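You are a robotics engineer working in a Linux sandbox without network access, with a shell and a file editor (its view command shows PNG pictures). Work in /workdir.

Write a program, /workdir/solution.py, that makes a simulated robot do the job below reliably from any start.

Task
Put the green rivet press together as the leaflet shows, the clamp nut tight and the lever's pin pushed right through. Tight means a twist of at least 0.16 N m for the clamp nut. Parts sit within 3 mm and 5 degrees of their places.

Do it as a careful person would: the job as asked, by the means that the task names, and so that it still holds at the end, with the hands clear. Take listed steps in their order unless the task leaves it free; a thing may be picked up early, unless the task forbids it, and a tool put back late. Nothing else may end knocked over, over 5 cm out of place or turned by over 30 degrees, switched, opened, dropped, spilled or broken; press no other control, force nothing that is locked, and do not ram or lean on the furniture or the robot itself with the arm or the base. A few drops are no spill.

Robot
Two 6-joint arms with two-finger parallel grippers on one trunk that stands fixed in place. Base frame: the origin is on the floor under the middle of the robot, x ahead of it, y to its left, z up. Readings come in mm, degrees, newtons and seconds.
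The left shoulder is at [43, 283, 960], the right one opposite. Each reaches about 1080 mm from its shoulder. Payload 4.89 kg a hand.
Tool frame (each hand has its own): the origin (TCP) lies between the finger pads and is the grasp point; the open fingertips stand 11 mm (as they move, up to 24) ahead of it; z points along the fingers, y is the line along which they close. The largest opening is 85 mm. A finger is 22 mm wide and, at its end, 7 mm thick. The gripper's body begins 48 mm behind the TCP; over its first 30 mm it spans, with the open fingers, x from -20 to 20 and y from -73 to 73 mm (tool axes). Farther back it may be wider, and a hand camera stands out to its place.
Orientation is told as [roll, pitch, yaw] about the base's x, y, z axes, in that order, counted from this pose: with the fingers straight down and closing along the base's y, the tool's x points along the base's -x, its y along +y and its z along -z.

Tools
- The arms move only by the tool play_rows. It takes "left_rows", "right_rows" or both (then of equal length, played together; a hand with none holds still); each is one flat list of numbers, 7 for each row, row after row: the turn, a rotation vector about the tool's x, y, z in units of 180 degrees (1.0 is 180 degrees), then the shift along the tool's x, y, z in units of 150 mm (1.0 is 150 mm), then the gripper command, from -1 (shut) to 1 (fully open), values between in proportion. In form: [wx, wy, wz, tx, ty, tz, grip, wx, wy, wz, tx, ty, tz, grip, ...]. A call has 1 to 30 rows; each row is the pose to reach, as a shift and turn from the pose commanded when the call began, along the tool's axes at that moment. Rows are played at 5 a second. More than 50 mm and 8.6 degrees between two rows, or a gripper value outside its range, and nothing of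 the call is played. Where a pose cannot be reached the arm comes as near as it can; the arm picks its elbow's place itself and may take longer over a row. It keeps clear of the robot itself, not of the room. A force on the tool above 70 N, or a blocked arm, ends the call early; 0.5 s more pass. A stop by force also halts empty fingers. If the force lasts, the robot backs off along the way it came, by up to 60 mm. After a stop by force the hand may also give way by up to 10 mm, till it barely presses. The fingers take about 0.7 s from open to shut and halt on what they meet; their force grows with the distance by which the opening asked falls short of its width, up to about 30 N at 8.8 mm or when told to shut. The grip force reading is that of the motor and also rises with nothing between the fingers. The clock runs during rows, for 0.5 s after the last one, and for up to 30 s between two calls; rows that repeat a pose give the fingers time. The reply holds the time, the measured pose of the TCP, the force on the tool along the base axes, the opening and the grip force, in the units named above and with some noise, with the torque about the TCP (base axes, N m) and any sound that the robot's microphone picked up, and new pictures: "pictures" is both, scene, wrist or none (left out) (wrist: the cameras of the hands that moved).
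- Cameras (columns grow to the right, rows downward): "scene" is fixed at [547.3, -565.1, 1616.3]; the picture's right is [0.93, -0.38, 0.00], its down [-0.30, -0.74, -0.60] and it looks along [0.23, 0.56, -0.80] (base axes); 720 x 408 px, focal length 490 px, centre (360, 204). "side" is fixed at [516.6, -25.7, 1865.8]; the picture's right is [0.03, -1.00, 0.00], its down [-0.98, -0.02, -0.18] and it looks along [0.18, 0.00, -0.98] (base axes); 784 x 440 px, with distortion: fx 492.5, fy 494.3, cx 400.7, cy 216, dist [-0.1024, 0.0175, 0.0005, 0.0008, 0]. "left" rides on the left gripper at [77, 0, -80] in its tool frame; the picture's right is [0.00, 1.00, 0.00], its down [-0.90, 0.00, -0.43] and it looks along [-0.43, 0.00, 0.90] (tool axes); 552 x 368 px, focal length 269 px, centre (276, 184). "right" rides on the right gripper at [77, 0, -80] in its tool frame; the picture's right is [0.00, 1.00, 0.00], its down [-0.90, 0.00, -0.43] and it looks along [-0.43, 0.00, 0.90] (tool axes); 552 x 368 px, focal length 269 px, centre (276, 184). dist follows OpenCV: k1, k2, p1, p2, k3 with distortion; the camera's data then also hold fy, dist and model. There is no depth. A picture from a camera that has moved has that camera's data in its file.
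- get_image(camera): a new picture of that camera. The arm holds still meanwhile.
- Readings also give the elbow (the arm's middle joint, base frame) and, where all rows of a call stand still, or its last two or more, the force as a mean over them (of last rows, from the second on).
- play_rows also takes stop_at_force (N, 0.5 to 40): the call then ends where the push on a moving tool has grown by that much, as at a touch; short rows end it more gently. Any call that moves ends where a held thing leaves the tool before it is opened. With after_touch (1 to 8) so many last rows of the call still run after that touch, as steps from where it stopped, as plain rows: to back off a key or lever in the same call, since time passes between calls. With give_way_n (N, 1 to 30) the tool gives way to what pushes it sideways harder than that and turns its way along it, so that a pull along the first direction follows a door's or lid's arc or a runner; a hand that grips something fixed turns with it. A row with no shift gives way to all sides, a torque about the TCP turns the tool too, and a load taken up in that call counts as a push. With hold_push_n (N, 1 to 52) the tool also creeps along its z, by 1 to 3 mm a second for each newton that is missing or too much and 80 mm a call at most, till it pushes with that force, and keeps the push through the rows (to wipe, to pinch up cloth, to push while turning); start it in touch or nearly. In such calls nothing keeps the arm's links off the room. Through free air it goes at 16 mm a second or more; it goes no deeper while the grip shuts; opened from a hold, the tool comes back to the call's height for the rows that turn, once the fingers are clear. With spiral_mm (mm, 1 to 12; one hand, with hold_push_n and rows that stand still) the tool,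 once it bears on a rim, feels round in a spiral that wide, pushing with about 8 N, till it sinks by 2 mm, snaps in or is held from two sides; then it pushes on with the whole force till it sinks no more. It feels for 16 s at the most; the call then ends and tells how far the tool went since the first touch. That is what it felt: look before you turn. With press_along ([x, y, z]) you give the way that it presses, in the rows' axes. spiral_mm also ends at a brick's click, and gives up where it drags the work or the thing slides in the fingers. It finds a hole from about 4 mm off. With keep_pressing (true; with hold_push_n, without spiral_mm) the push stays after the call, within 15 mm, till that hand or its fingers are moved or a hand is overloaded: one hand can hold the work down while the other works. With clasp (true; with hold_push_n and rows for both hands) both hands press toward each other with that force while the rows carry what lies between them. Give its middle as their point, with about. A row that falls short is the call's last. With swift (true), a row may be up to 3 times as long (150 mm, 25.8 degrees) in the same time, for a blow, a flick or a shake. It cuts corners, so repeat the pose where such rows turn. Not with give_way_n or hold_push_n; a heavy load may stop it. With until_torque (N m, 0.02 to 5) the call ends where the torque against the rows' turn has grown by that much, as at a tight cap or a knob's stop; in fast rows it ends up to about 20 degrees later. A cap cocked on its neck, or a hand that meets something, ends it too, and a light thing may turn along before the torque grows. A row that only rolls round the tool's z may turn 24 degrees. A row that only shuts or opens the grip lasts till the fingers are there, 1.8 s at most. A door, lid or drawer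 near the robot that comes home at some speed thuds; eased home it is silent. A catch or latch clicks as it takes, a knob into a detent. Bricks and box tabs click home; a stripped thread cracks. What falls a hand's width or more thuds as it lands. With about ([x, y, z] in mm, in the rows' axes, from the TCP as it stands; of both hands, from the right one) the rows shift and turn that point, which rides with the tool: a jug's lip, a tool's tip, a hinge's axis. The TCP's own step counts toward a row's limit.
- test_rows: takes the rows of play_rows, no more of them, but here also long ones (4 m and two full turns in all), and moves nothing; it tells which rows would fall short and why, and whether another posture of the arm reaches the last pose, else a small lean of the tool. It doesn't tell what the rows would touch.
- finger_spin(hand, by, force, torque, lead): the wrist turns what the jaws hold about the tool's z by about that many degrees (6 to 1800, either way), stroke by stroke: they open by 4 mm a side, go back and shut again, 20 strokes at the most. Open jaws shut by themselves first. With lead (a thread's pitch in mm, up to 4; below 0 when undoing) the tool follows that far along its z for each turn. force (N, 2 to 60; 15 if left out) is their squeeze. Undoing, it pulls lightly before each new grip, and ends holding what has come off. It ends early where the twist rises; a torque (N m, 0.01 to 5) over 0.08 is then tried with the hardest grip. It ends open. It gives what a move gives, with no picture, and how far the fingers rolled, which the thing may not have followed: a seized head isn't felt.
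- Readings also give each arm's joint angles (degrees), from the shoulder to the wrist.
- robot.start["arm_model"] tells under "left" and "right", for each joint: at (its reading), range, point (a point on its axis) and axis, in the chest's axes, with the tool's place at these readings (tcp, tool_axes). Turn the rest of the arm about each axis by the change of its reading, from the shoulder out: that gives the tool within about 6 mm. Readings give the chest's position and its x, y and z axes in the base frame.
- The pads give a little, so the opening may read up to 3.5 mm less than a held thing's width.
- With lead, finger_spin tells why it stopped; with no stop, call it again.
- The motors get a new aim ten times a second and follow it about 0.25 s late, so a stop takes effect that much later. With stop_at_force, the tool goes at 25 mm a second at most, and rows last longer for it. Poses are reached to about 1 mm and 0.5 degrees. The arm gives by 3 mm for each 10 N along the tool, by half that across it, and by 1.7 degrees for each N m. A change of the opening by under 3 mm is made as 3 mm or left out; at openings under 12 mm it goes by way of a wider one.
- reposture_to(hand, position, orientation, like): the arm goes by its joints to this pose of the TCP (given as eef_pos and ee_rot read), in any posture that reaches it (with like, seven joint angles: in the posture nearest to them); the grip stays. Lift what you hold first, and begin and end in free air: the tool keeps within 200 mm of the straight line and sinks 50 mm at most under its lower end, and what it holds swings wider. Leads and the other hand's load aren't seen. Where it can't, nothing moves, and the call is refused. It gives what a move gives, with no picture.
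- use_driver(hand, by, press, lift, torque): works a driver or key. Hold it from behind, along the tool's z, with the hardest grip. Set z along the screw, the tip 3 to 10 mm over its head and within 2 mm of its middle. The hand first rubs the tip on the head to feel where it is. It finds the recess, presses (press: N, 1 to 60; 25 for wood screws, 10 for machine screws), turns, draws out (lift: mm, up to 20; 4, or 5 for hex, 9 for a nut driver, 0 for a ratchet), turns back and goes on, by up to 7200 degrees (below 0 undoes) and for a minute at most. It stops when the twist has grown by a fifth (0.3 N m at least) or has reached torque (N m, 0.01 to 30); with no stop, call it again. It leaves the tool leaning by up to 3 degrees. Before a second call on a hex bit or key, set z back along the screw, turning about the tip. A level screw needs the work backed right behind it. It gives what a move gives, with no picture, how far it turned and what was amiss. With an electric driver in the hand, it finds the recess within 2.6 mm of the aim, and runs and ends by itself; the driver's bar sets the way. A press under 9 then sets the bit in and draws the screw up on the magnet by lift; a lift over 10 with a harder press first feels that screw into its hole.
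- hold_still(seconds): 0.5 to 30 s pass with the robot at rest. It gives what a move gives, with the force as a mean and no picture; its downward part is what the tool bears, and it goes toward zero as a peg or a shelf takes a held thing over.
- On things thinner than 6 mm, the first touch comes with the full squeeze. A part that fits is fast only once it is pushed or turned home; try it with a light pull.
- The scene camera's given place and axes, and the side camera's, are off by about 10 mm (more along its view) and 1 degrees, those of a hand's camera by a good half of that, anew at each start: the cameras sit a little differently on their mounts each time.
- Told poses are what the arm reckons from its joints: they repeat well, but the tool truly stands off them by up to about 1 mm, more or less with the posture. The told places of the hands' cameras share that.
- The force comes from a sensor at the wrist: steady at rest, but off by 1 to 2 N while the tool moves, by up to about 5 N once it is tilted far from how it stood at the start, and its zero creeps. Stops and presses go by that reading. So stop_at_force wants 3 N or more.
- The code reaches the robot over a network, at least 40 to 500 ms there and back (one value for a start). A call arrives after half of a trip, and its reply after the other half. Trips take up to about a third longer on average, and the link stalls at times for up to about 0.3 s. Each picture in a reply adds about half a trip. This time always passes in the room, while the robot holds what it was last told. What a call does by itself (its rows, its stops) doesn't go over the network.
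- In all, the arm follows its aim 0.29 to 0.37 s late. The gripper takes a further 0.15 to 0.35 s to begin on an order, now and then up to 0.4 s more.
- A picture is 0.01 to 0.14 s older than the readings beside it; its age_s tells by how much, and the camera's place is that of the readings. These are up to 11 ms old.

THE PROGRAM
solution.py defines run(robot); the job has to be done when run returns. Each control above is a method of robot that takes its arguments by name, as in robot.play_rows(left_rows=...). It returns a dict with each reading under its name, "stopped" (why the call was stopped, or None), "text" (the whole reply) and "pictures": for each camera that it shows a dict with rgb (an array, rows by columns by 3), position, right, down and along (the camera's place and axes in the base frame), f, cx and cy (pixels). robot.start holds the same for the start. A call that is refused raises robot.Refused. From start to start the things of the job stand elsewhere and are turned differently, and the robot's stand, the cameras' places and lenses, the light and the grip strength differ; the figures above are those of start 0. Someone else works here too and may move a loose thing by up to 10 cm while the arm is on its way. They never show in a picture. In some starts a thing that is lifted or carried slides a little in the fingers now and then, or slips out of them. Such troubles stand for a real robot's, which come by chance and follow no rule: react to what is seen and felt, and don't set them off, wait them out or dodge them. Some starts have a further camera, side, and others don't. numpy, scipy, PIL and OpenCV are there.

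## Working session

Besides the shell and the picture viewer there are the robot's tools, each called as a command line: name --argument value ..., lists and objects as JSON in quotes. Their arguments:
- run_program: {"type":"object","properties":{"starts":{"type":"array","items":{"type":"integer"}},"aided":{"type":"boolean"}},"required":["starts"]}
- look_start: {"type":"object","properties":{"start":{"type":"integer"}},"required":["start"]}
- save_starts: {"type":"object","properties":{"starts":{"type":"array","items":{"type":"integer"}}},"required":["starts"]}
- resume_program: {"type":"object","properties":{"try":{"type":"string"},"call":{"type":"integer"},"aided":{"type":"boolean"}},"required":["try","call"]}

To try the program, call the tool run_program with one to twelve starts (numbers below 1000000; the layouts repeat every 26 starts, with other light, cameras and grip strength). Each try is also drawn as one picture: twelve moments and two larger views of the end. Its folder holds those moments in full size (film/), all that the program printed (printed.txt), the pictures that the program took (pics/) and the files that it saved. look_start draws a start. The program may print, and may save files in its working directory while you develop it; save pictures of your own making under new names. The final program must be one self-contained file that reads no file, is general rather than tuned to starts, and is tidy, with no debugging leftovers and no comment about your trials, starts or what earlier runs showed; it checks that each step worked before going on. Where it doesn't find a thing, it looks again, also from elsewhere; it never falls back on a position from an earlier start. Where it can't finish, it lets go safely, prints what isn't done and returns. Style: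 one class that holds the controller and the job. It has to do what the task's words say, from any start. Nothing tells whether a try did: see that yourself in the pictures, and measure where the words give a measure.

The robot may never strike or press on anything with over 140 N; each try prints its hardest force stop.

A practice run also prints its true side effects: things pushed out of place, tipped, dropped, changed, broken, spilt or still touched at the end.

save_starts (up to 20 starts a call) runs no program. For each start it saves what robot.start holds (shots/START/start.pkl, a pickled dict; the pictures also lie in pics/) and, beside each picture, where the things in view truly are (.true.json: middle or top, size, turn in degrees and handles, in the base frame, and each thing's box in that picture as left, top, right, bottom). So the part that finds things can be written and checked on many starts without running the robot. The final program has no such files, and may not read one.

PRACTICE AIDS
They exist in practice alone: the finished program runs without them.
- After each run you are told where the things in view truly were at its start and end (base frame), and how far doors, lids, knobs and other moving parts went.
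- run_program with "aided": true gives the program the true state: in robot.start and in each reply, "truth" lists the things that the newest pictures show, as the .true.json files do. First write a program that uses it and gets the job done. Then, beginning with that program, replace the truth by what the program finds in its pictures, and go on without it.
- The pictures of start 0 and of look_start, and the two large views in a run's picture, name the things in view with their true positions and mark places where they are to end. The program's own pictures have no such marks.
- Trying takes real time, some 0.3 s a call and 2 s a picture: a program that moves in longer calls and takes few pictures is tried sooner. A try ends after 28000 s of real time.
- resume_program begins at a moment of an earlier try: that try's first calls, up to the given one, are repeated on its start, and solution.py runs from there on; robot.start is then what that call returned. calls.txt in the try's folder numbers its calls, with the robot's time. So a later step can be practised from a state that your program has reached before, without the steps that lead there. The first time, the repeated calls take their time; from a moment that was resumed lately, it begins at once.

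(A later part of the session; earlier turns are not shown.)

```bash
cd /workdir && wc -l src/*.py && cat tools/sub.py tools/build.sh && cat tools/dev.py
```

```text
  457 src/1_shapes.py
  136 src/2_motion.py
  152 src/3_planning.py
  406 src/4_vision.py
  464 src/5_job.py
 1615 total
def sub(f,a,b):
    f='/workdir/'+({'1':'src/1_shapes.py','2':'src/2_motion.py','3':'src/3_planning.py','4':'src/4_vision.py','5':'src/5_job.py','d':'tools/dev.py'}.get(f,f))
    s=open(f).read(); assert s.count(a)==1,(f,s.count(a),a); open(f,'w').write(s.replace(a,b))
def between(f,a,b,new):
    p='/workdir/'+{'1':'src/1_shapes.py','2':'src/2_motion.py','3':'src/3_planning.py','4':'src/4_vision.py','5':'src/5_job.py','d':'tools/dev.py'}[f]; s=open(p).read()
    assert s.count(a)==1,(a,s.count(a)); i=s.index(a); j=s.index(b,i+len(a)); open(p,'w').write(s[:i]+new+s[j:])
#!/bin/bash
# build.sh final | dev [state.pkl]
cd /workdir
cat src/1_*.py src/2_*.py src/3_*.py src/4_*.py src/5_*.py > solution.py
if [ "$1" = dev ]; then
  cat tools/dev.py >> solution.py
  if [ -n "$2" ]; then python -c "
import sys,re,base64,zlib
print('import base64,zlib; RESUME=zlib.decompress(base64.b64decode(%r)); RESUME_AT=%d'%(base64.b64encode(zlib.compress(open('$2','rb').read())).decode(),int(re.findall(r'state(\d+)','$2')[0])))" >> solution.py
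  else echo "RESUME=None" >> solution.py; fi
fi
python -c "import solution" && wc -l solution.py


# ======== development hooks (not part of the final program)
import sys, pickle, time, traceback, os
np.set_printoptions(precision=1, suppress=True, linewidth=200)

def true_poses(truth):
    out={}
    for t in truth or []:
        n=t['name'].split()[-1]; out[n]=t
    return out

_print=print
def print(*a,**k):
    with open('log.txt','a') as f: _print(*a,file=f)
    t=' '.join(map(str,a))
    if any(w in t for w in('END','Not done')): _print(t[:200])

class Proxy:
    def __init__(s,r,n=0): s.r=r; s.n=n; s.start=r.start; s.Refused=r.Refused; s.truth={}; s.raw=None
    def __getattr__(s,k):
        f=getattr(s.r,k)
        def g(**kw):
            s.n+=1; rep=f(**kw)
            if k=='get_image': s.truth=true_poses(rep.get('truth')); s.raw=rep['pictures'][kw['camera']]
            else:
                if rep['stopped'] and 'as much as was asked' not in rep['stopped']: print('      STOP',s.n,rep['stopped'][:150])
                for line in rep['text'].split(chr(10)):
                    if any(w in line.lower() for w in('sound','heard','microphone','thud','click','crack')): print('      SOUND',s.n,line[:150])
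            return rep
        return g

class Dev(RivetPress):
    def say(s,*a): print(f'[{s.robot.n} {s.reply["time_s"]:.0f}s]',*a,flush=True)
    def err(s,n,pose):
        t=s.robot.truth.get(n)
        if t is None: return ''
        e=apply(pose,SHAPES[n].middle)-t['centre']
        return f"err {e} true {t['centre']} yaw {t['yaw']:.0f} tilt {t['tilt']}"
    def look(s,hand):
        v=super().look(hand); v.n=s.robot.n; v.truth=s.robot.truth
        raw=dict(s.robot.raw); raw['rgb']=cv2.imencode('.jpg',raw['rgb'],[1,97,cv2.IMWRITE_JPEG_SAMPLING_FACTOR,cv2.IMWRITE_JPEG_SAMPLING_FACTOR_444])[1]
        pickle.dump(dict(pic=raw,hand=hand,tools=v.tools,gaps=v.gaps,truth=s.robot.truth,where=dict(s.where),mount=s.mount,mount_error=s.mount_error,bench=s.bench,bench_colour=s.bench_colour,held={h:vars(l).copy() for h,l in s.held.items()},done=list(s.done)),open(f'view{v.n:04d}.pkl','wb'))
        return v
    def anchored_look(s,hand):
        v=super().anchored_look(hand); s.say('    anchor',hand,v.offset); return v
    def find(s,name,views,fallen=False):
        t=time.time(); f=super().find(name,views,fallen); m=apply(f.pose,SHAPES[name].middle)
        tr=[v.truth[name] for v in views if name in v.truth]
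        s.say(f'  {"refind" if name in s.last_seen else "find"} {name} {m} up {f.pose[2,2]:.1f} views {len(views)} col {f.colour:.2f} sup {f.support:.2f}',f'err {m-tr[-1]["centre"]}' if tr else '',f'{time.time()-t:.0f}s'); return f
    def polish(s,name,views,g,**k):
        f=super().polish(name,views,g,**k)
        if sys._getframe(1).f_code.co_name=='pick': s.say(f'    polish {name} col {f.colour:.2f} sup {f.support:.2f}',s.err(name,f.pose))
        return f
    def plan(s,name,pose,hands,*a):
        t=time.time(); p=super().plan(name,pose,hands,*a)
        if sys._getframe(1).f_code.co_name!='bring_near': return p
        if p:
            a=pose@p.reach; b=p.goal@p.grip; d=lambda T:f'yaw {bearing(T[:3,1])-90:.0f} lean {np.degrees(np.arcsin(T[:3,2]@np.cross(T[:3,1],[0,0,1]))):.0f}'
            s.say(f'  plan {name} {p.hand} cost {p.cost:.1f} open {p.opening} w {p.width} pick {a[:3,3]} {d(a)} -> {b[:3,3]} {d(b)} {time.time()-t:.0f}s')
        else: s.say(f'  plan {name} none {time.time()-t:.0f}s')
        return p
    def refine(s,*a,**k):
        s.lastfit=super().refine(*a,**k); return s.lastfit
    def check_hold(s,hand,views,**k):
        g=s.held[hand].trusted; p=super().check_hold(hand,views,**k); n=s.held[hand].name; m=SHAPES[n].middle
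        d=apply(invert(s.held[hand].grip),m)-apply(invert(g),m)
        sup=s.refine(n,p,views,[.01]*6,reaches=(1.5,)).support
        s.say(f'    hold {n} gap {s.gap(hand)} F {s.reply[hand+"_grip_force"]} shift {d} turn {spin_of(invert(s.held[hand].grip)@g)} sup {sup:.2f}','DOUBT'*bool(s.held[hand].doubtful),s.err(n,p)); return p
    def watch(s,*hands):
        v=super().watch(*hands)
        if 'head' in s.done:
            r=invert(s.where['base'])@s.where['head']; s.say(f'    head {r[:3,3]} {spin_of(r)} sup {s.lastfit.support:.2f}',s.err('head',s.where['head']))
        return v
    def correct(s,hand,pose):
        a=s.aim[hand]; r=super().correct(hand,pose); s.say(f'    correct {s.held[hand].name} {r:.2f}',s.aim[hand][:3,3]-a[:3,3],spin_of(s.aim[hand]@invert(a))); return r
    def insert(s,hand,*h,**k):
        n=s.robot.n; p=s.tool(hand); name=s.held[hand].name; w=s.places(name)[1]; s.pushing=(hand,p,w); s.pecks=[]
        try: return super().insert(hand,*h,**k)
        finally: s.pushing=None; s.say(f'  push {name}','PECKS'*(len(s.pecks)>1),' '.join(s.pecks),s.reply[hand+'_ft_force'])
    def is_pinned(s,hand):
        p=s.tool(hand); r=super().is_pinned(hand); s.say('  pinned',r,s.tool(hand)[:3,3]-p[:3,3],s.reply[hand+'_ft_force']); return r
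    def roll_upright(s):
        p=s.where['lever']; s.say('  ROLL',np.degrees(np.arctan2(p[2,1],p[2,2]))); super().roll_upright()
    def relay(s,name,hands):
        t=time.time(); p=super().relay(name,hands)
        if not p: s.say(f'  RELAY {name} none {time.time()-t:.0f}s'); return p
        a=s.where[name]@p.reach; b=p.goal@p.grip; d=lambda T:f'yaw {bearing(T[:3,1])-90:.0f} lean {np.degrees(np.arcsin(T[:3,2]@np.cross(T[:3,1],[0,0,1]))):.0f}'
        s.say(f'  RELAY {name} {p.hand} cost {p.cost:.1f} open {p.opening} w {p.width} pick {a[:3,3]} {d(a)} -> {b[:3,3]} {d(b)} {time.time()-t:.0f}s'); return p
    def settle(s,hand,goal):
        try: super().settle(hand,goal)
        except RuntimeError: s.say('  SHORT',goal[:3,3],s.tool(hand)[:3,3],s.reply['text'][:300].replace(chr(10),' | ')); raise
    def look_across(s,hand,name):
        t=time.time(); super().look_across(hand,name); s.say('  ACROSS',name,s.reply[hand+'_eef_pos'],s.reply[hand+'_ee_rot'],f'{time.time()-t:.0f}s')
    def drive_home(s,hand):
        g=s.places('pin')[0][0]; s.homing=(hand,g); r=super().drive_home(hand); s.homing=None; return r
    def lose(s,name): s.say('  LOSE',name,s.err(name,s.where[name])); super().lose(name)
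    def fits(s,*a,**k):
        r=super().fits(*a,**k); s.lastbest=r[0]; return r
    def follow(s,hand,poses,**o):
        p=s.tool(hand); r=super().follow(hand,poses,**o)
        if getattr(s,'pushing',None) and s.pushing[0]==hand and o.get('stop_at_force') and len(poses)>1 and sys._getframe(2).f_code.co_name=='move_by': _,q,w=s.pushing; s.pecks.append(f'{(s.tool(hand)[:3,3]-q[:3,3]+w)@unit(w):.1f}')
        if getattr(s,'homing',None) and o.get('stop_at_force',0)>=20: s.say('  home',r,apply(invert(s.homing[1])@s.tool(hand),(-11,0,fingertip(0))),s.reply[hand+'_ft_force'])
        if 'until_torque' in o and not r: s.say('  torque stop',s.reply[hand+'_eef_pos'],s.reply[hand+'_ee_rot'],s.reply[hand+'_wrist_torque'])
        return r
    def twist(s,hand):
        t=super().twist(hand); s.tw.append(t); return t
    def nip_up(s,hand,yaw):
        s.tw=[]; r=super().nip_up(hand,yaw); s.say('  nip',r,' '.join(f'{t*100:.0f}' for t in s.tw)); return r
    def sits(s,name,views,goal):
        r=super().sits(name,views,goal); f=s.lastbest; m=SHAPES[name].middle
        s.say(f'  sits {name} {r} {apply(f.pose,m)-apply(goal,m)} sup {f.support:.2f} col {f.colour:.2f}',s.err(name,f.pose)); return r
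    def find_base(s):
        super().find_base(); s.say('base',s.where['base'][:3,3],f"{bearing(s.where['base'][:3,0]):.2f}")
    def dump(s): pickle.dump({k:v for k,v in vars(s).items() if k not in('robot','reply','troubles','views')},open(f'state{s.robot.n:04d}.pkl','wb'))
    def recover(s): super().recover(); s.dump()
    def attempt(s,title,step,*a):
        s.follow('left',[s.aim['left']]) if s.where else None
        s.dump()
        s.say('STEP',step.__name__,*a,f'cpu {time.process_time():.0f}')
        def logged(*a):
            try: step(*a)
            except Exception as e: s.say('TROUBLE',repr(e)[:150],[f.name for f in traceback.extract_tb(e.__traceback__)][-4:]); raise
        return super().attempt(title,logged,*a)

def run(robot):
    if RESUME:
        b=Dev.__new__(Dev); vars(b).update(pickle.loads(RESUME)); b.robot=Proxy(robot,RESUME_AT); b.reply=robot.start; b.troubles=RuntimeError,ValueError,robot.Refused; b.views=[]; vars(b).setdefault('mishaps',dict.fromkeys(SEATS,0)); b.aim={h:b.tool(h) for h in HANDS} if b.aim is None else b.aim
    else: b=Dev(Proxy(robot))
    b.run(); b.say('END',f'cpu {time.process_time():.0f}')
```

```bash
cd /workdir && cat src/1_shapes.py src/2_motion.py
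```

```text
"""Puts the green rivet press together with a two-armed robot.

Lengths are in mm, angles in degrees, forces in N. A pose is a 4x4 matrix.
The things are found by fitting their known shapes to the hand cameras' pictures.
"""
from collections import Counter
from contextlib import suppress
from functools import lru_cache, partial
from itertools import product, takewhile
from types import SimpleNamespace

import cv2
import numpy as np
from scipy.spatial import ConvexHull, cKDTree
from scipy.spatial.transform import Rotation


# ---------------------------------------------------------------- poses

def shift(*offset):
    pose = np.eye(4)
    pose[:3, 3] = np.ravel(offset)
    return pose


def spin(vector):
    """The rotation about a vector by its length in degrees."""
    pose = np.eye(4)
    pose[:3, :3] = cv2.Rodrigues(np.radians(np.array(vector, float)))[0]
    return pose


def turn(axis, angle):
    return spin(np.eye(3)['xyz'.index(axis)] * angle)


def spin_of(pose):
    return np.degrees(Rotation.from_matrix(pose[:3, :3]).as_rotvec())


def about(point, rotation):
    return shift(point) @ rotation @ shift(-np.asarray(point, float))


def apply(pose, points):
    return np.asarray(points, float) @ pose[:3, :3].T + pose[:3, 3]


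def invert(pose):
    return np.linalg.inv(pose)


def length(vectors):
    return np.linalg.norm(vectors, axis=-1)


def unit(vectors):
    return vectors / (length(vectors)[..., None] + 1e-12)


def bearing(vector):
    return np.degrees(np.arctan2(vector[1], vector[0]))


def wrap(angle):
    return (angle + 180) % 360 - 180


def swing(start, end):
    """The rotation vector of the shortest turn from one direction to another."""
    axis = np.cross(start, end)
    return unit(axis) * np.degrees(np.arctan2(length(axis), np.dot(start, end)))


def nudge(twist):
    return shift(twist[:3]) @ spin(twist[3:])


def flat_poses(places):
    """Poses for rows of x, y and yaw."""
    poses = np.tile(np.eye(4), (len(places), 1, 1))
    poses[:, :3, :3] = Rotation.from_euler('z', places[:, 2:], degrees=True).as_matrix()
    poses[:, :2, 3] = places[:, :2]
    return poses


def attitude(yaw, lean=0):
    """The tool with its camera at the back and its fingers leaning from straight down toward the yaw."""
    return turn('z', yaw) @ turn('y', 180 - lean)


# ---------------------------------------------------------------- shapes

def polygon(radius, sides):
    angles = 2 * np.pi * np.arange(sides) / sides
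    return radius * np.column_stack([np.cos(angles), np.sin(angles)])


def prism(colour, outline, low, high, edges='lsh', at=np.eye(4), radius=None, bore=None):
    """A convex solid, drawn out along z. Of its edges the low, side or high ones show in a picture."""
    outline = np.array(outline, float)
    outline = outline[ConvexHull(outline).vertices]
    normals = unit(np.roll(outline, -1, 0) - outline)[:, ::-1] * [1, -1]
    walls = np.column_stack([normals, np.zeros(len(normals)), -(normals * outline).sum(1)])
    planes = np.vstack([walls, [0, 0, -1, low], [0, 0, 1, -high]])
    corners = [np.column_stack([outline, np.full(len(outline), z)]) for z in (low, high)]
    return SimpleNamespace(colour=colour, planes=planes @ invert(at), normals=normals, edges=edges, at=at,
                           corners=[apply(at, c) for c in corners], outline=outline, low=low, high=high,
                           radius=radius, bore=bore)


def box(colour, xs, ys, zs, **more):
    return prism(colour, [(x, y) for x in xs for y in ys], *zs, **more)


def rod(colour, radius, low, high, **more):
    return prism(colour, polygon(radius, 16), low, high, radius=radius, **more)


def stroke(start, end, step):
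    """Points along a line, each with the line's direction."""
    count = max(2, int(length(end - start) / step))
    share = (np.arange(count)[:, None] + 1) / (count + 1)
    return np.hstack([start + share * (end - start), np.tile(unit(end - start), (count, 1))])


def circle(at, radius, step):
    around = np.pad(polygon(1, max(12, int(2 * np.pi * radius / step))), ((0, 0), (0, 1)))
    return np.hstack([apply(at, radius * around), np.cross([0, 0, 1], around) @ at[:3, :3].T])


def surface(solid, step):
    """Points spread over a solid's faces, each with the face's normal."""
    def spread(low, high):
        return np.linspace(low, high, 2 * int(np.ceil((high - low) / step)) + 1)[1::2]

    found = []
    for start, end, normal in zip(solid.outline, np.roll(solid.outline, -1, 0), solid.normals):
        found += [(*(start + unit(end - start) * far), z, *normal, 0)
                  for far in spread(0, length(end - start)) for z in spread(solid.low, solid.high)]
    for x in spread(solid.outline[:, 0].min(), solid.outline[:, 0].max()):
        for y in spread(solid.outline[:, 1].min(), solid.outline[:, 1].max()):
            if (((x, y) - solid.outline) * solid.normals).sum(1).max() < 0 and np.hypot(x, y) >= (solid.bore or 0):
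                found += [(x, y, solid.low, 0, 0, -1), (x, y, solid.high, 0, 0, 1)]
    found = np.array(found)
    return np.hstack([apply(solid.at, found[:, :3]), found[:, 3:] @ solid.at[:3, :3].T])


def shape(solids, holes=(), step=2.0, ribbed=False):
    """Gathers solids, the most eye-catching first, into a shape with points on its edges and surface.

    Of a ribbed shape only the silhouette is to be trusted."""
    edges = [circle(at, radius, step) for at, radius in holes]
    for solid in solids:
        for side, z, corners in zip('lh', (solid.low, solid.high), solid.corners):
            if side in solid.edges and solid.radius:
                edges.append(circle(solid.at @ shift(0, 0, z), solid.radius, step))
            elif side in solid.edges:
                edges += [stroke(a, b, step) for a, b in zip(corners, np.roll(corners, 1, 0))]
            if side in solid.edges and solid.bore:
                edges.append(circle(solid.at @ shift(0, 0, z), solid.bore, step))
        if 's' in solid.edges and not solid.radius:
            edges += [stroke(a, b, step) for a, b in zip(*solid.corners)]
    skins = [surface(solid, 1.5 * step) for solid in solids]
    skin = np.vstack(skins)
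    colours = np.concatenate([np.full(len(points), COLOURS.index(solid.colour))
                              for solid, points in zip(solids, skins)])
    outside = distance(solids, skin[:, :3] + 0.5 * skin[:, 3:]) > 0
    corners = np.vstack([c for solid in solids for c in solid.corners])
    first = solids[0]
    wider = first.outline + (3 + 2 * step) * unit(first.normals + np.roll(first.normals, 1, 0))
    wider = np.column_stack([wider, np.full(len(wider), first.high)])
    halo = np.vstack([stroke(a, b, 4 * step) for a, b in zip(wider, np.roll(wider, 1, 0))])
    halo = np.hstack([apply(first.at, halo[:, :3]), np.cross([0, 0, 1], halo[:, 3:]) @ first.at[:3, :3].T])
    middle = (corners.min(0) + corners.max(0)) / 2
    return SimpleNamespace(solids=solids, edges=edges, skin=skin[outside], colours=colours[outside], step=step,
                           corners=corners, halo=halo, middle=middle, ribbed=ribbed,
                           span=length(corners - middle).max(),
                           cloud=np.vstack([skin[outside, :3], corners] + [e[::2, :3] for e in edges]))


def distance(solids, points):
    """How far each point lies outside the solids, never too much; below zero inside."""
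    return np.min([(solid.planes[:, :3] @ points.T + solid.planes[:, 3:]).max(0) for solid in solids], axis=0)


def screened(solids, points, eye, grow):
    """Tells of each point whether one of the solids stands between it and the eye."""
    hidden = np.zeros(len(points), bool)
    for solid in solids:
        near = solid.planes[:, :3] @ points.T + solid.planes[:, 3:] - grow
        far = solid.planes[:, :3] @ eye[:, None] + solid.planes[:, 3:] - grow
        crossing = near / (near - far + 1e-12)
        enters = np.where(near > far, crossing, 0).max(0)
        leaves = np.where(near > far, 1, crossing).min(0)
        hidden |= np.maximum(enters, 0) < np.minimum(leaves, 1)
    return hidden


def outline_of(form, eye):
    """Points and directions on a shape's edges and round sides as seen from the eye, and their edges' numbers."""
    edges = list(form.edges)
    for solid in form.solids:
        if solid.radius and 's' in solid.edges:
            local = apply(invert(solid.at), eye)
            opening = np.arccos(min(1, solid.radius / (length(local[:2]) + 1e-9)))
            for angle in np.arctan2(local[1], local[0]) + np.array([opening, -opening]):
                x, y = solid.radius * np.cos(angle), solid.radius * np.sin(angle)
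                edges.append(stroke(*apply(solid.at, [(x, y, solid.low), (x, y, solid.high)]), form.step))
    if form.ribbed:
        edges = [edge[~screened(form.solids, 2 * edge[:, :3] - eye, eye, -0.25)] for edge in edges]
    numbers = np.repeat(np.arange(len(edges)), [len(edge) for edge in edges])
    edges = np.vstack(edges)
    return edges[:, :3], edges[:, 3:], numbers


COLOURS = ('bench', 'wood', 'green', 'brass', 'blue', 'red', 'black', 'steel', 'paper')
ALONG_X = turn('y', 90)
ALONG_Y = turn('x', -90)
FORK = 12.75
HANDLE = 11.85
PLATE = 20

SHAPES = {
    'base': shape(
        [box('green', (-50, 140), (-50, 50), (-PLATE, 0)),
         rod('steel', 12.5, 0, 87, edges='s'), rod('steel', 10.5, 87, 89, edges=''),
         rod('steel', 4, 89, 109, edges='h'), rod('steel', 4, 0, 78, edges='s', at=shift(-30, 0, 0))],
        [(shift(100, 0, 0), 6.25)], step=3),
    'block': shape(
        [box('wood', (-25, 85), (-22, 22), (-50, 0))], [(shift(60, 0, 0), 8)], step=3),
    'cradle': shape(
        [box('wood', (-55, 55), (-14, 14), (0, 8))]
        + [box('wood', (x - 7, x + 7), ys, (8, 16)) for x in (-48, 48) for ys in ((-14, -6.4), (6.4, 14))]),
    'leaflet': shape(
        [box('paper', (0, 297), (-210, 210), (-2, 0), edges='h', at=turn('y', -63)),
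         prism('paper', [(3, 0), (135, -260), (193, 0)], -208, 208, edges='', at=ALONG_Y)], step=10),
    'die': shape(
        [rod('brass', 10.95, 14.1, 32.6), rod('brass', 9.5, 32.6, 34.3, edges='h'),
         rod('brass', 5.8, 1, 14.1, edges='ls'), rod('brass', 4.8, 0, 1, edges='')], step=1.5),
    'guard': shape(
        [rod('brass', 22, 0, 18, edges='sh', bore=18.3), rod('brass', 22, 0, 5, edges='l', bore=11.6)]),
    'collar': shape(
        [rod('black', 18.85, 0, 60.2, bore=12.9)]),
    'head': shape(
        [box('green', (-42, 120), (-21, 21), (0, 30)),
         box('green', (52, 74), (-FORK, -5.75), (30, 92.5), edges='sh'),
         box('green', (52, 74), (5.75, FORK), (30, 92.5), edges='sh')],
        [(shift(0, 0, 30), 12.9), (shift(-30, 0, 30), 4.6), (shift(100, 0, 32), 12)]
        + [(shift(63, y, 82) @ ALONG_Y, 4.5) for y in (-FORK, FORK)], step=2.5),
    'nut': shape(
        [rod('black', 20.5, 4, 16, bore=4.2), rod('black', 16, 0, 4, edges='l')]),
    'spring': shape(
        [rod('blue', 10.65, 1.4, 29.2, bore=8.2), rod('blue', 8.5, 0, 30, edges='')], step=1.5, ribbed=True),
    'ram': shape(
        [rod('steel', 13.9, 82.1, 93.1), rod('steel', 13, 93.1, 94.2, edges='h'),
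         rod('steel', 6.9, 12, 82.1, edges='s'), rod('steel', 6, 8, 12, edges=''),
         rod('brass', 5.4, 0.8, 8, edges='ls'), rod('brass', 4.6, 0, 1, edges='')]),
    'lever': shape(
        [rod('red', HANDLE, 126, 210, edges='ls', at=ALONG_X), rod('red', 9, 210, 215.5, edges='h', at=ALONG_X),
         box('steel', (-10.1, 129), (-4.9, 4.9), (-8.7, 8.7))],
        [(shift(0, y, 0) @ ALONG_Y, 4.6) for y in (-4.9, 4.9)], step=2.5),
    'pin': shape(
        [prism('brass', polygon(9.15, 6), -25.8, 0), rod('steel', 4, 0, 28, edges='s'),
         rod('steel', 3.1, 28, 31.5, edges='h')], step=1.2),
}


def fingertip(gap):
    """How far the fingertips stand ahead of the grasp point."""
    return np.sqrt(57 ** 2 - (gap / 2 - 5.2) ** 2) - 32.1


@lru_cache(maxsize=None)
def hand_solids(gap):
    """The hand in its tool frame: two pads first, then fingers, links, body and camera."""
    inner, tip = gap / 2, fingertip(gap)
    outlines = [
        (11, [(inner, tip), (inner + 7.5, tip), (inner + 7.5, tip - 38), (inner, tip - 38)]),
        (11, [(inner + 7, tip - 2), (inner + 14, tip - 5), (inner + 16, tip - 38), (inner + 7, tip - 38)]),
        (15, [(inner + 2, tip - 38), (inner + 33, tip - 38), (max(70, inner + 33), -62), (50, -92), (12, -92)]),
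        (20, [(inner + 2, tip - 40), (inner + 14, tip - 40), (inner + 14, tip - 52), (30, -80), (8, -80), (8, -52)])]
    sideways = ALONG_X @ turn('z', 90)
    fingers = [prism('black', np.array(outline) * (side, 1), -width, width, at=sideways)
               for width, outline in outlines for side in (1, -1)]
    return fingers + [box('black', (-20, 20), (-42, 42), (-80, -48)),
                      prism('black', polygon(45, 12), -200, -78),
                      box('black', (30, 100), (-22, 22), (-118, -74))]


@lru_cache(maxsize=None)
def hand_corners(gap):
    return np.vstack([corners for solid in hand_solids(gap) for corners in solid.corners])


@lru_cache(maxsize=None)
def hand_cloud(gap):
    return np.vstack([hand_corners(gap)] + [surface(solid, 12)[:, :3] for solid in hand_solids(gap)])


# ---------------------------------------------------------------- pictures

def ramp(values, low, high):
    return np.clip((values - low) / (high - low), 0, 1)


def colour_maps(rgb, bench):
    """For each of COLOURS, how much each pixel looks like it, judged against the bench's colour."""
    red, green, blue = cv2.split(np.log((cv2.GaussianBlur(rgb, (0, 0), 0.9) + 8) / (bench + 8)))
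    vivid = np.clip(0.35 + 2.2 * np.log((bench[0] + 8) / (bench[2] + 8)), 0.7, 1.25)
    warm, cool, light = (red - green) / vivid, (blue - green) / vivid, (red + green + blue) / 3
    maps = {'blue': ramp(cool, 0.28, 0.48) * ramp(-warm, 0.2, 0.35), 'red': ramp(warm, 0.3, 0.55)}
    maps['green'] = ramp(-warm - 0.4 * np.maximum(cool, 0), 0.08, 0.22) * (1 - maps['blue'])
    maps['brass'] = ramp(-cool - 0.15 * np.maximum(-light, 0), 0.25, 0.55) * (1 - maps['red'])
    plain = 1 - np.max(list(maps.values()), axis=0)
    grey = ramp(cool - warm, 0.09, 0.22)
    maps['black'] = plain * np.maximum(grey * ramp(-light, 0.05, 0.3), ramp(-light, 0.8, 1.2))
    maps['steel'] = maps['paper'] = plain * grey * ramp(light, -0.25, 0)
    maps['bench'] = plain * (1 - grey) * ramp(light, -1.0, -0.6)
    slope = np.hypot(cv2.Sobel(light, cv2.CV_32F, 1, 0), cv2.Sobel(light, cv2.CV_32F, 0, 1))
    maps['wood'] = plain * ramp(slope, 0.1, 0.5)
    return np.array([maps[colour] for colour in COLOURS], np.float16)


def nearest_edges(image, pixels, normals, reach):
    """Along each normal, the way to the most telling edge within reach, and that edge's strength."""
    if not len(pixels):
        return np.zeros((2, 0))
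    way = np.arange(-reach - 1.5, reach + 1.51, 0.25)
    profile = 0
    for aside in (-0.8, 0, 0.8):
        spots = (pixels + aside * normals[:, ::-1] * [1, -1])[:, None] + normals[:, None] * way[:, None]
        profile = profile + cv2.remap(image, spots.astype(np.float32), None, cv2.INTER_CUBIC,
                                      borderMode=cv2.BORDER_REPLICATE) / 3
    slope, way = length(profile[:, 4:] - profile[:, :-4]), way[3:-3]
    before, peak, after = slope[:, :-2], slope[:, 1:-1], slope[:, 2:]
    worth = peak * ((peak >= before) & (peak > after)) * np.exp(-0.8 * (way / reach) ** 2)
    best = np.arange(len(pixels)), worth.argmax(1)
    bend = np.minimum(before[best] - 2 * peak[best] + after[best], -1e-6)
    found = worth[best] > 0
    return found * (way[best[1]] + 0.125 * (before[best] - after[best]) / bend), found * peak[best]


def robust_step(jacobian, found, slack, strain, reach, most=np.inf):
    """The change that best lays the edges on those found, outliers aside, and the share that then fits.

    As the errors along an edge go together, a picture counts for no more than the most points."""
    misses = np.concatenate([edges.misses for edges in found])
    weights = np.concatenate([edges.weights for edges in found])
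    say = np.concatenate([edges.weights / max(1, edges.weights.sum() / most) for edges in found])
    stiffness, scale, step = np.power(slack, -2.0), max(0.4, reach / 4), np.zeros(len(slack))
    for _ in range(8):
        trust = say / (scale ** 2 + (misses - jacobian @ step) ** 2) / 3
        step = np.linalg.solve(jacobian.T @ (jacobian * trust[:, None]) + np.diag(stiffness),
                               jacobian.T @ (trust * misses) - stiffness * strain)
    hits = np.minimum(2 * weights, 1) * (abs(misses - jacobian @ step) < 0.8)
    shares = np.concatenate([edges.shares for edges in found])
    return step, hits @ shares / (shares.sum() + found[0].wanted)


def leverage(found, frame):
    """How matched edge points move across their edges as they are shifted and turned in a frame."""
    pull = found.pull @ frame[:3, :3]
    return np.hstack([pull, np.radians(np.cross(apply(invert(frame), found.points), pull))])


def camera_pose(shot):
    pose = shift(shot['position'])
    pose[:3, :3] = Rotation.from_matrix(np.transpose([shot['right'], shot['down'], shot['along']])).as_matrix()
    return pose


# ---------------------------------------------------------------- the job

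def seat(parent, pose, depth, way=(0, 0, -1), search=polygon(1.8, 6)):
    """A part's place on its parent, the way that it goes in there, and how far before it may first touch.

    The search lists the sideways offsets at which to try again if it meets a rim."""
    way = unit(np.array(way, float))
    across = np.array([0, 1, 0] if way[0] else [1, 0, 0])
    return SimpleNamespace(parent=parent, pose=pose, depth=depth, way=way,
                           search=np.array(search) @ [across, np.cross(way, across)])


def grip(point, width, across=None, cost=0, lean=10, leeway=60, facing=(0, 0, 0)):
    """Where the pads close on a part, and along which of its axes; with none, across its round side.

    To fit the part, the hand has to lean about that much and face that way along it, so as to see its leading end."""
    return SimpleNamespace(point=point, width=width, across=across, cost=cost, lean=lean, leeway=leeway, facing=facing)


def spare(point, width, across=None, cost=2):
    """A grip that serves only to shift a part about on the bench."""
    return grip(point, width, across, cost, leeway=0)


def rest(roll=0, pitch=0, height=0):
    """The attitude in which a part may rest, and how high over the bench."""
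    return turn('y', pitch) @ turn('x', roll), height


SEATS = {
    'die': seat('base', shift(100, 0, -14), 14),
    'guard': seat('base', shift(100, 0, 0), 20),
    'collar': seat('base', shift(0, 0, 0), 109),
    'head': seat('base', shift(0, 0, 60), 49),
    'nut': seat('base', shift(0, 0, 98.5), 10.5, search=np.vstack([polygon(1.3, 6), polygon(2.4, 10)])),
    'spring': seat('head', shift(100, 0, 30), 3, search=[(3.2, 0), (0, 0), *polygon(1.6, 6), (-3.2, 0), (0, 0)]),
    'ram': seat('head', shift(100, 0, -22), 82,
                search=np.vstack([polygon(1.8, 6)] + [(far, (0, 0)) for far in polygon(4, 8)])),
    'lever': seat('head', shift(63, 0, 82) @ turn('y', -4), 21.5, way=(-4, 0, -1),
                  search=[(side * far, 0) for far in (1.1, 2.2, 0.5, 1.6, 3) for side in (1, -1)]),
    'pin': seat('head', shift(63, -FORK, 82) @ ALONG_Y, 32, way=(0, 1, 0),
                search=np.vstack([polygon(1.6, 6), polygon(2.8, 10)])),
}
GRIPS = {
    'die': [grip((0, 0, 26), 22), spare((0, 0, 20), 22), spare((0, 0, 17), 34, 2)],
    'guard': [grip((0, 0, 11), 44), spare((0, 0, 6), 44)],
    'collar': [grip((0, 0, 51), 38), spare((0, 0, 30), 60, 2)],
    'head': [grip((28, 0, 19), 42, 1), grip((63, 0, 78), 25.5, 1, cost=3), spare((63, 0, 78), 22, 0)],
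    'nut': [grip((0, 0, 11), 41), spare((0, 0, 6), 41)],
    'spring': [grip((0, 0, 22), 22), spare((0, 0, 15), 30, 2)],
    'ram': [grip((0, 0, 88), 28), spare((0, 0, 66), 14)],
    'lever': [grip((108, 0, 1), 10, 1, lean=20, leeway=11, facing=(-1, 0, 0)),
              grip((90, 0, 1), 10, 1, cost=1, lean=25, leeway=6, facing=(-1, 0, 0)),
              spare((75, 0, 1), 10, 1), spare((55, 0, 1), 10, 1), spare((142, 0, 0), 23.4, cost=5)],
    'pin': [grip((0, 0, -14), 18, lean=15, facing=(0, 0, 1)), spare((0, 0, 15), 8), spare((0, 0, 3), 58, 2)],
}
RESTS = {name: [rest()] for name in SEATS}
RESTS.update(die=[rest(height=36)], lever=[rest(pitch=-1.1), rest(pitch=3.2, height=0.3)], pin=[rest(90)])
STOPS = {name: [rest(), rest(90)] for name in SEATS}
STOPS.update(head=[rest()], ram=[rest(84.75), rest()], lever=[rest(pitch=-1.1)], pin=[rest(90)])
FALLS = {
    'die': [rest(), rest(90), rest(180)],
    'guard': [rest(90), rest(180)],
    'collar': [rest(90)],
    'head': [rest(90), rest(-90)],
    'nut': [rest(90), rest(180)],
    'spring': [rest(90), rest(78, height=110), rest(height=111)],
    'ram': [rest(84.75), rest(180)],
    'lever': [rest(90, -2.7)],
    'pin': [rest()],
}
ROUND = ('die', 'guard', 'collar', 'nut', 'spring', 'ram', 'pin')
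PLAINEST_FIRST = ('head', 'lever', 'collar', 'guard', 'spring', 'nut', 'die', 'ram', 'pin')
REVERSIBLE = ('collar', 'spring')
HANDS = ('left', 'right')
WIDE = 85
LONGEST_STRETCH = 812
STEEPEST = -0.57
PICTURE_WORTH = 30
EDGE_WORTH = 14
FAINTEST = 0.07
PITCH = 1.25
TIGHT = 0.23
LEVER_DROOP = 2.2
BACKLASH = 0.35


class RivetPress:
    """The controller and the job. A step that goes wrong raises RuntimeError and is then tried afresh."""

    def __init__(self, robot):
        start = robot.start
        self.robot, self.reply = robot, start
        self.troubles = RuntimeError, ValueError, robot.Refused
        self.shoulder = {hand: np.add(start['chest position'], start['arm_model'][hand]['point'][0])
                         for hand in HANDS}
        self.aim = {hand: self.tool(hand) for hand in HANDS}
        self.opening = dict.fromkeys(HANDS, WIDE)
        self.held = {}
        self.mount = {hand: invert(self.tool(hand)) @ camera_pose(start['pictures'][hand]) for hand in HANDS}
        self.mount_error = {hand: np.eye(4) for hand in HANDS}
        self.bench_colour = {}
        self.bench = None
        self.views = []
        self.where = {}
        self.last_seen = {}
        self.handled = set()
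        self.mishaps = dict.fromkeys(SEATS, 0)
        self.done = set()

    # ------------------------------------------------------------ moving

    def tool(self, hand):
        roll, pitch, yaw = self.reply[hand + '_ee_rot']
        return shift(self.reply[hand + '_eef_pos']) @ turn('z', yaw) @ turn('y', pitch) @ turn('x', roll) @ attitude(0)

    def gap(self, hand):
        return self.reply[hand + '_finger_gap']

    def posture(self, hand, pose):
        """How far the arm is stretched and its wrist rolled at a pose, and where its wrist joints then are."""
        wrist = apply(pose, (0, 0, -242))
        arm, side = wrist - self.shoulder[hand], np.sign(self.shoulder[hand][1])
        heading = bearing(arm) + side * np.degrees(np.arcsin(134.3 / length(arm[:2])))
        ahead, aside = turn('z', heading)[:3, :2].T
        link = unit(np.cross(pose[:3, 2], aside))
        bend = arm - 100 * link
        roll = bearing([-pose[:3, 0] @ link, pose[:3, 1] @ link])
        return SimpleNamespace(stretch=np.hypot(bend @ ahead, bend[2]), roll=roll, yaw=heading - roll,
                               joints=wrist + [0 * link, -100 * link, 127 * side * aside - 100 * link])

    def within_reach(self, hand, pose):
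        """The pose, drawn toward the shoulder as far as the arm's length demands."""
        inward = unit((self.shoulder[hand] - pose[:3, 3]) * [1, 1, 0])
        return shift(1.1 * inward * max(0, self.posture(hand, pose).stretch - LONGEST_STRETCH)) @ pose

    def route(self, hand, start, end, pace=35, twirl=7):
        """Poses from one to another in even steps; the wrist turns the way that its joint allows."""
        ends = []
        for pose in (start, end):
            tilt, near = swing([0, 0, -1], pose[:3, 2]), self.posture(hand, pose).yaw
            yaw = bearing(-(spin(-tilt) @ pose)[:3, 0])
            ends.append(np.array([*pose[:3, 3], *tilt, near + wrap(yaw - near)]))
        change = ends[1] - ends[0]
        count = int(max(length(change[:3]) / pace, (length(change[3:6]) + abs(change[6])) / twirl)) + 1
        return [shift(at[:3]) @ spin(at[3:6]) @ attitude(at[6]) for at in np.linspace(*ends, count + 1)[1:]]

    def follow(self, hand, poses, **options):
        """Plays poses as rows and tells whether they ran to their end."""
        while poses:
            steps = [invert(self.aim[hand]) @ pose for pose in poses[:30]]
            steps = list(takewhile(lambda step: length(spin_of(step)) < 160, steps))
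            rows = [float(value) for step in steps
                    for value in (*spin_of(step) / 180, *step[:3, 3] / 150, 2 * self.opening[hand] / WIDE - 1)]
            self.reply = self.robot.play_rows(**{hand + '_rows': rows}, **options)
            strayed = self.reply['stopped'] or 'hold_push_n' in options
            self.aim[hand] = self.tool(hand) if strayed else poses[len(steps) - 1]
            if hand in self.held:
                self.where[self.held[hand].name] = self.tool(hand) @ invert(self.held[hand].grip)
            if self.reply['stopped']:
                return False
            poses = poses[len(steps):]
        return True

    def move(self, hand, goal, pace=35, twirl=7, **options):
        return self.follow(hand, self.route(hand, self.aim[hand], goal, pace, twirl) + [goal], **options)

    def move_by(self, hand, offset, **options):
        return self.move(hand, shift(offset) @ self.aim[hand], **options)

    def set_fingers(self, hand, opening):
        self.opening[hand] = min(opening, WIDE)
        self.follow(hand, [self.aim[hand]] * 3)

    def settle(self, hand, goal):
        """Moves a short way through free air and makes up for any sag or drift."""
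        for _ in range(3):
            self.move(hand, goal, pace=15)
            miss = invert(goal) @ self.tool(hand)
            if length(miss[:3, 3]) < 0.8 and length(spin_of(miss)) < 0.5:
                return
            self.aim[hand] = self.tool(hand)
        if length(miss[:3, 3]) > 3:
            raise RuntimeError(f'the {hand} hand does not get to where it should')

    def travel(self, hand, goal):
        """Goes to a pose over all that is in the way, no higher than needed."""
        start, cloud, ways = self.aim[hand], self.obstacles(hand), []
        gap = round(self.held[hand].width if hand in self.held else self.opening[hand])

        def room(poses):
            return min(self.clearance(hand, pose, gap, cloud, self.held.get(hand)) for pose in poses)

        for height in max(start[2, 3], goal[2, 3]) + np.arange(0, 260, 20):
            corners = [start] + [shift(0, 0, height - end[2, 3]) @ end for end in (start, goal)] + [goal]
            up, across, down = ([self.within_reach(hand, pose) for pose in self.route(hand, *leg, pace=25)]
                                for leg in zip(corners, corners[1:]))
            ways.append((min(room(across), 15 * room(up[2:] + down), 18), up + across + down))
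            if ways[-1][0] >= 18:
                break
        margin, poses = max(ways, key=lambda way: way[0])
        if margin < 1:
            raise RuntimeError(f'there is no free way for the {hand} hand')
        if not self.follow(hand, poses):
            raise RuntimeError(f'the {hand} hand was stopped on its way')
        self.settle(hand, goal)

    def park(self, hand, *work):
        """Takes a hand out of the way of the other and of its work; a loaded one stays over the bench."""
        spot, side = self.shoulder[hand] + [460, 0, 100], np.sign(self.shoulder[hand][1])
        if hand in self.held:
            busy = max(side * pose[1, 3] for pose in (self.aim[self.other(hand)], *work))
            spot = self.bench.outline[:, 0].min() + 140, side * np.clip(busy + 300, 355, 560), self.bench.high + 200
        if length(self.aim[hand][:3, 3] - spot) > 10:
            self.travel(hand, shift(spot) @ attitude(0))

    def other(self, hand):
        return HANDS[1 - HANDS.index(hand)]

    def free_hands(self):
        return [hand for hand in HANDS if hand not in self.held]
```

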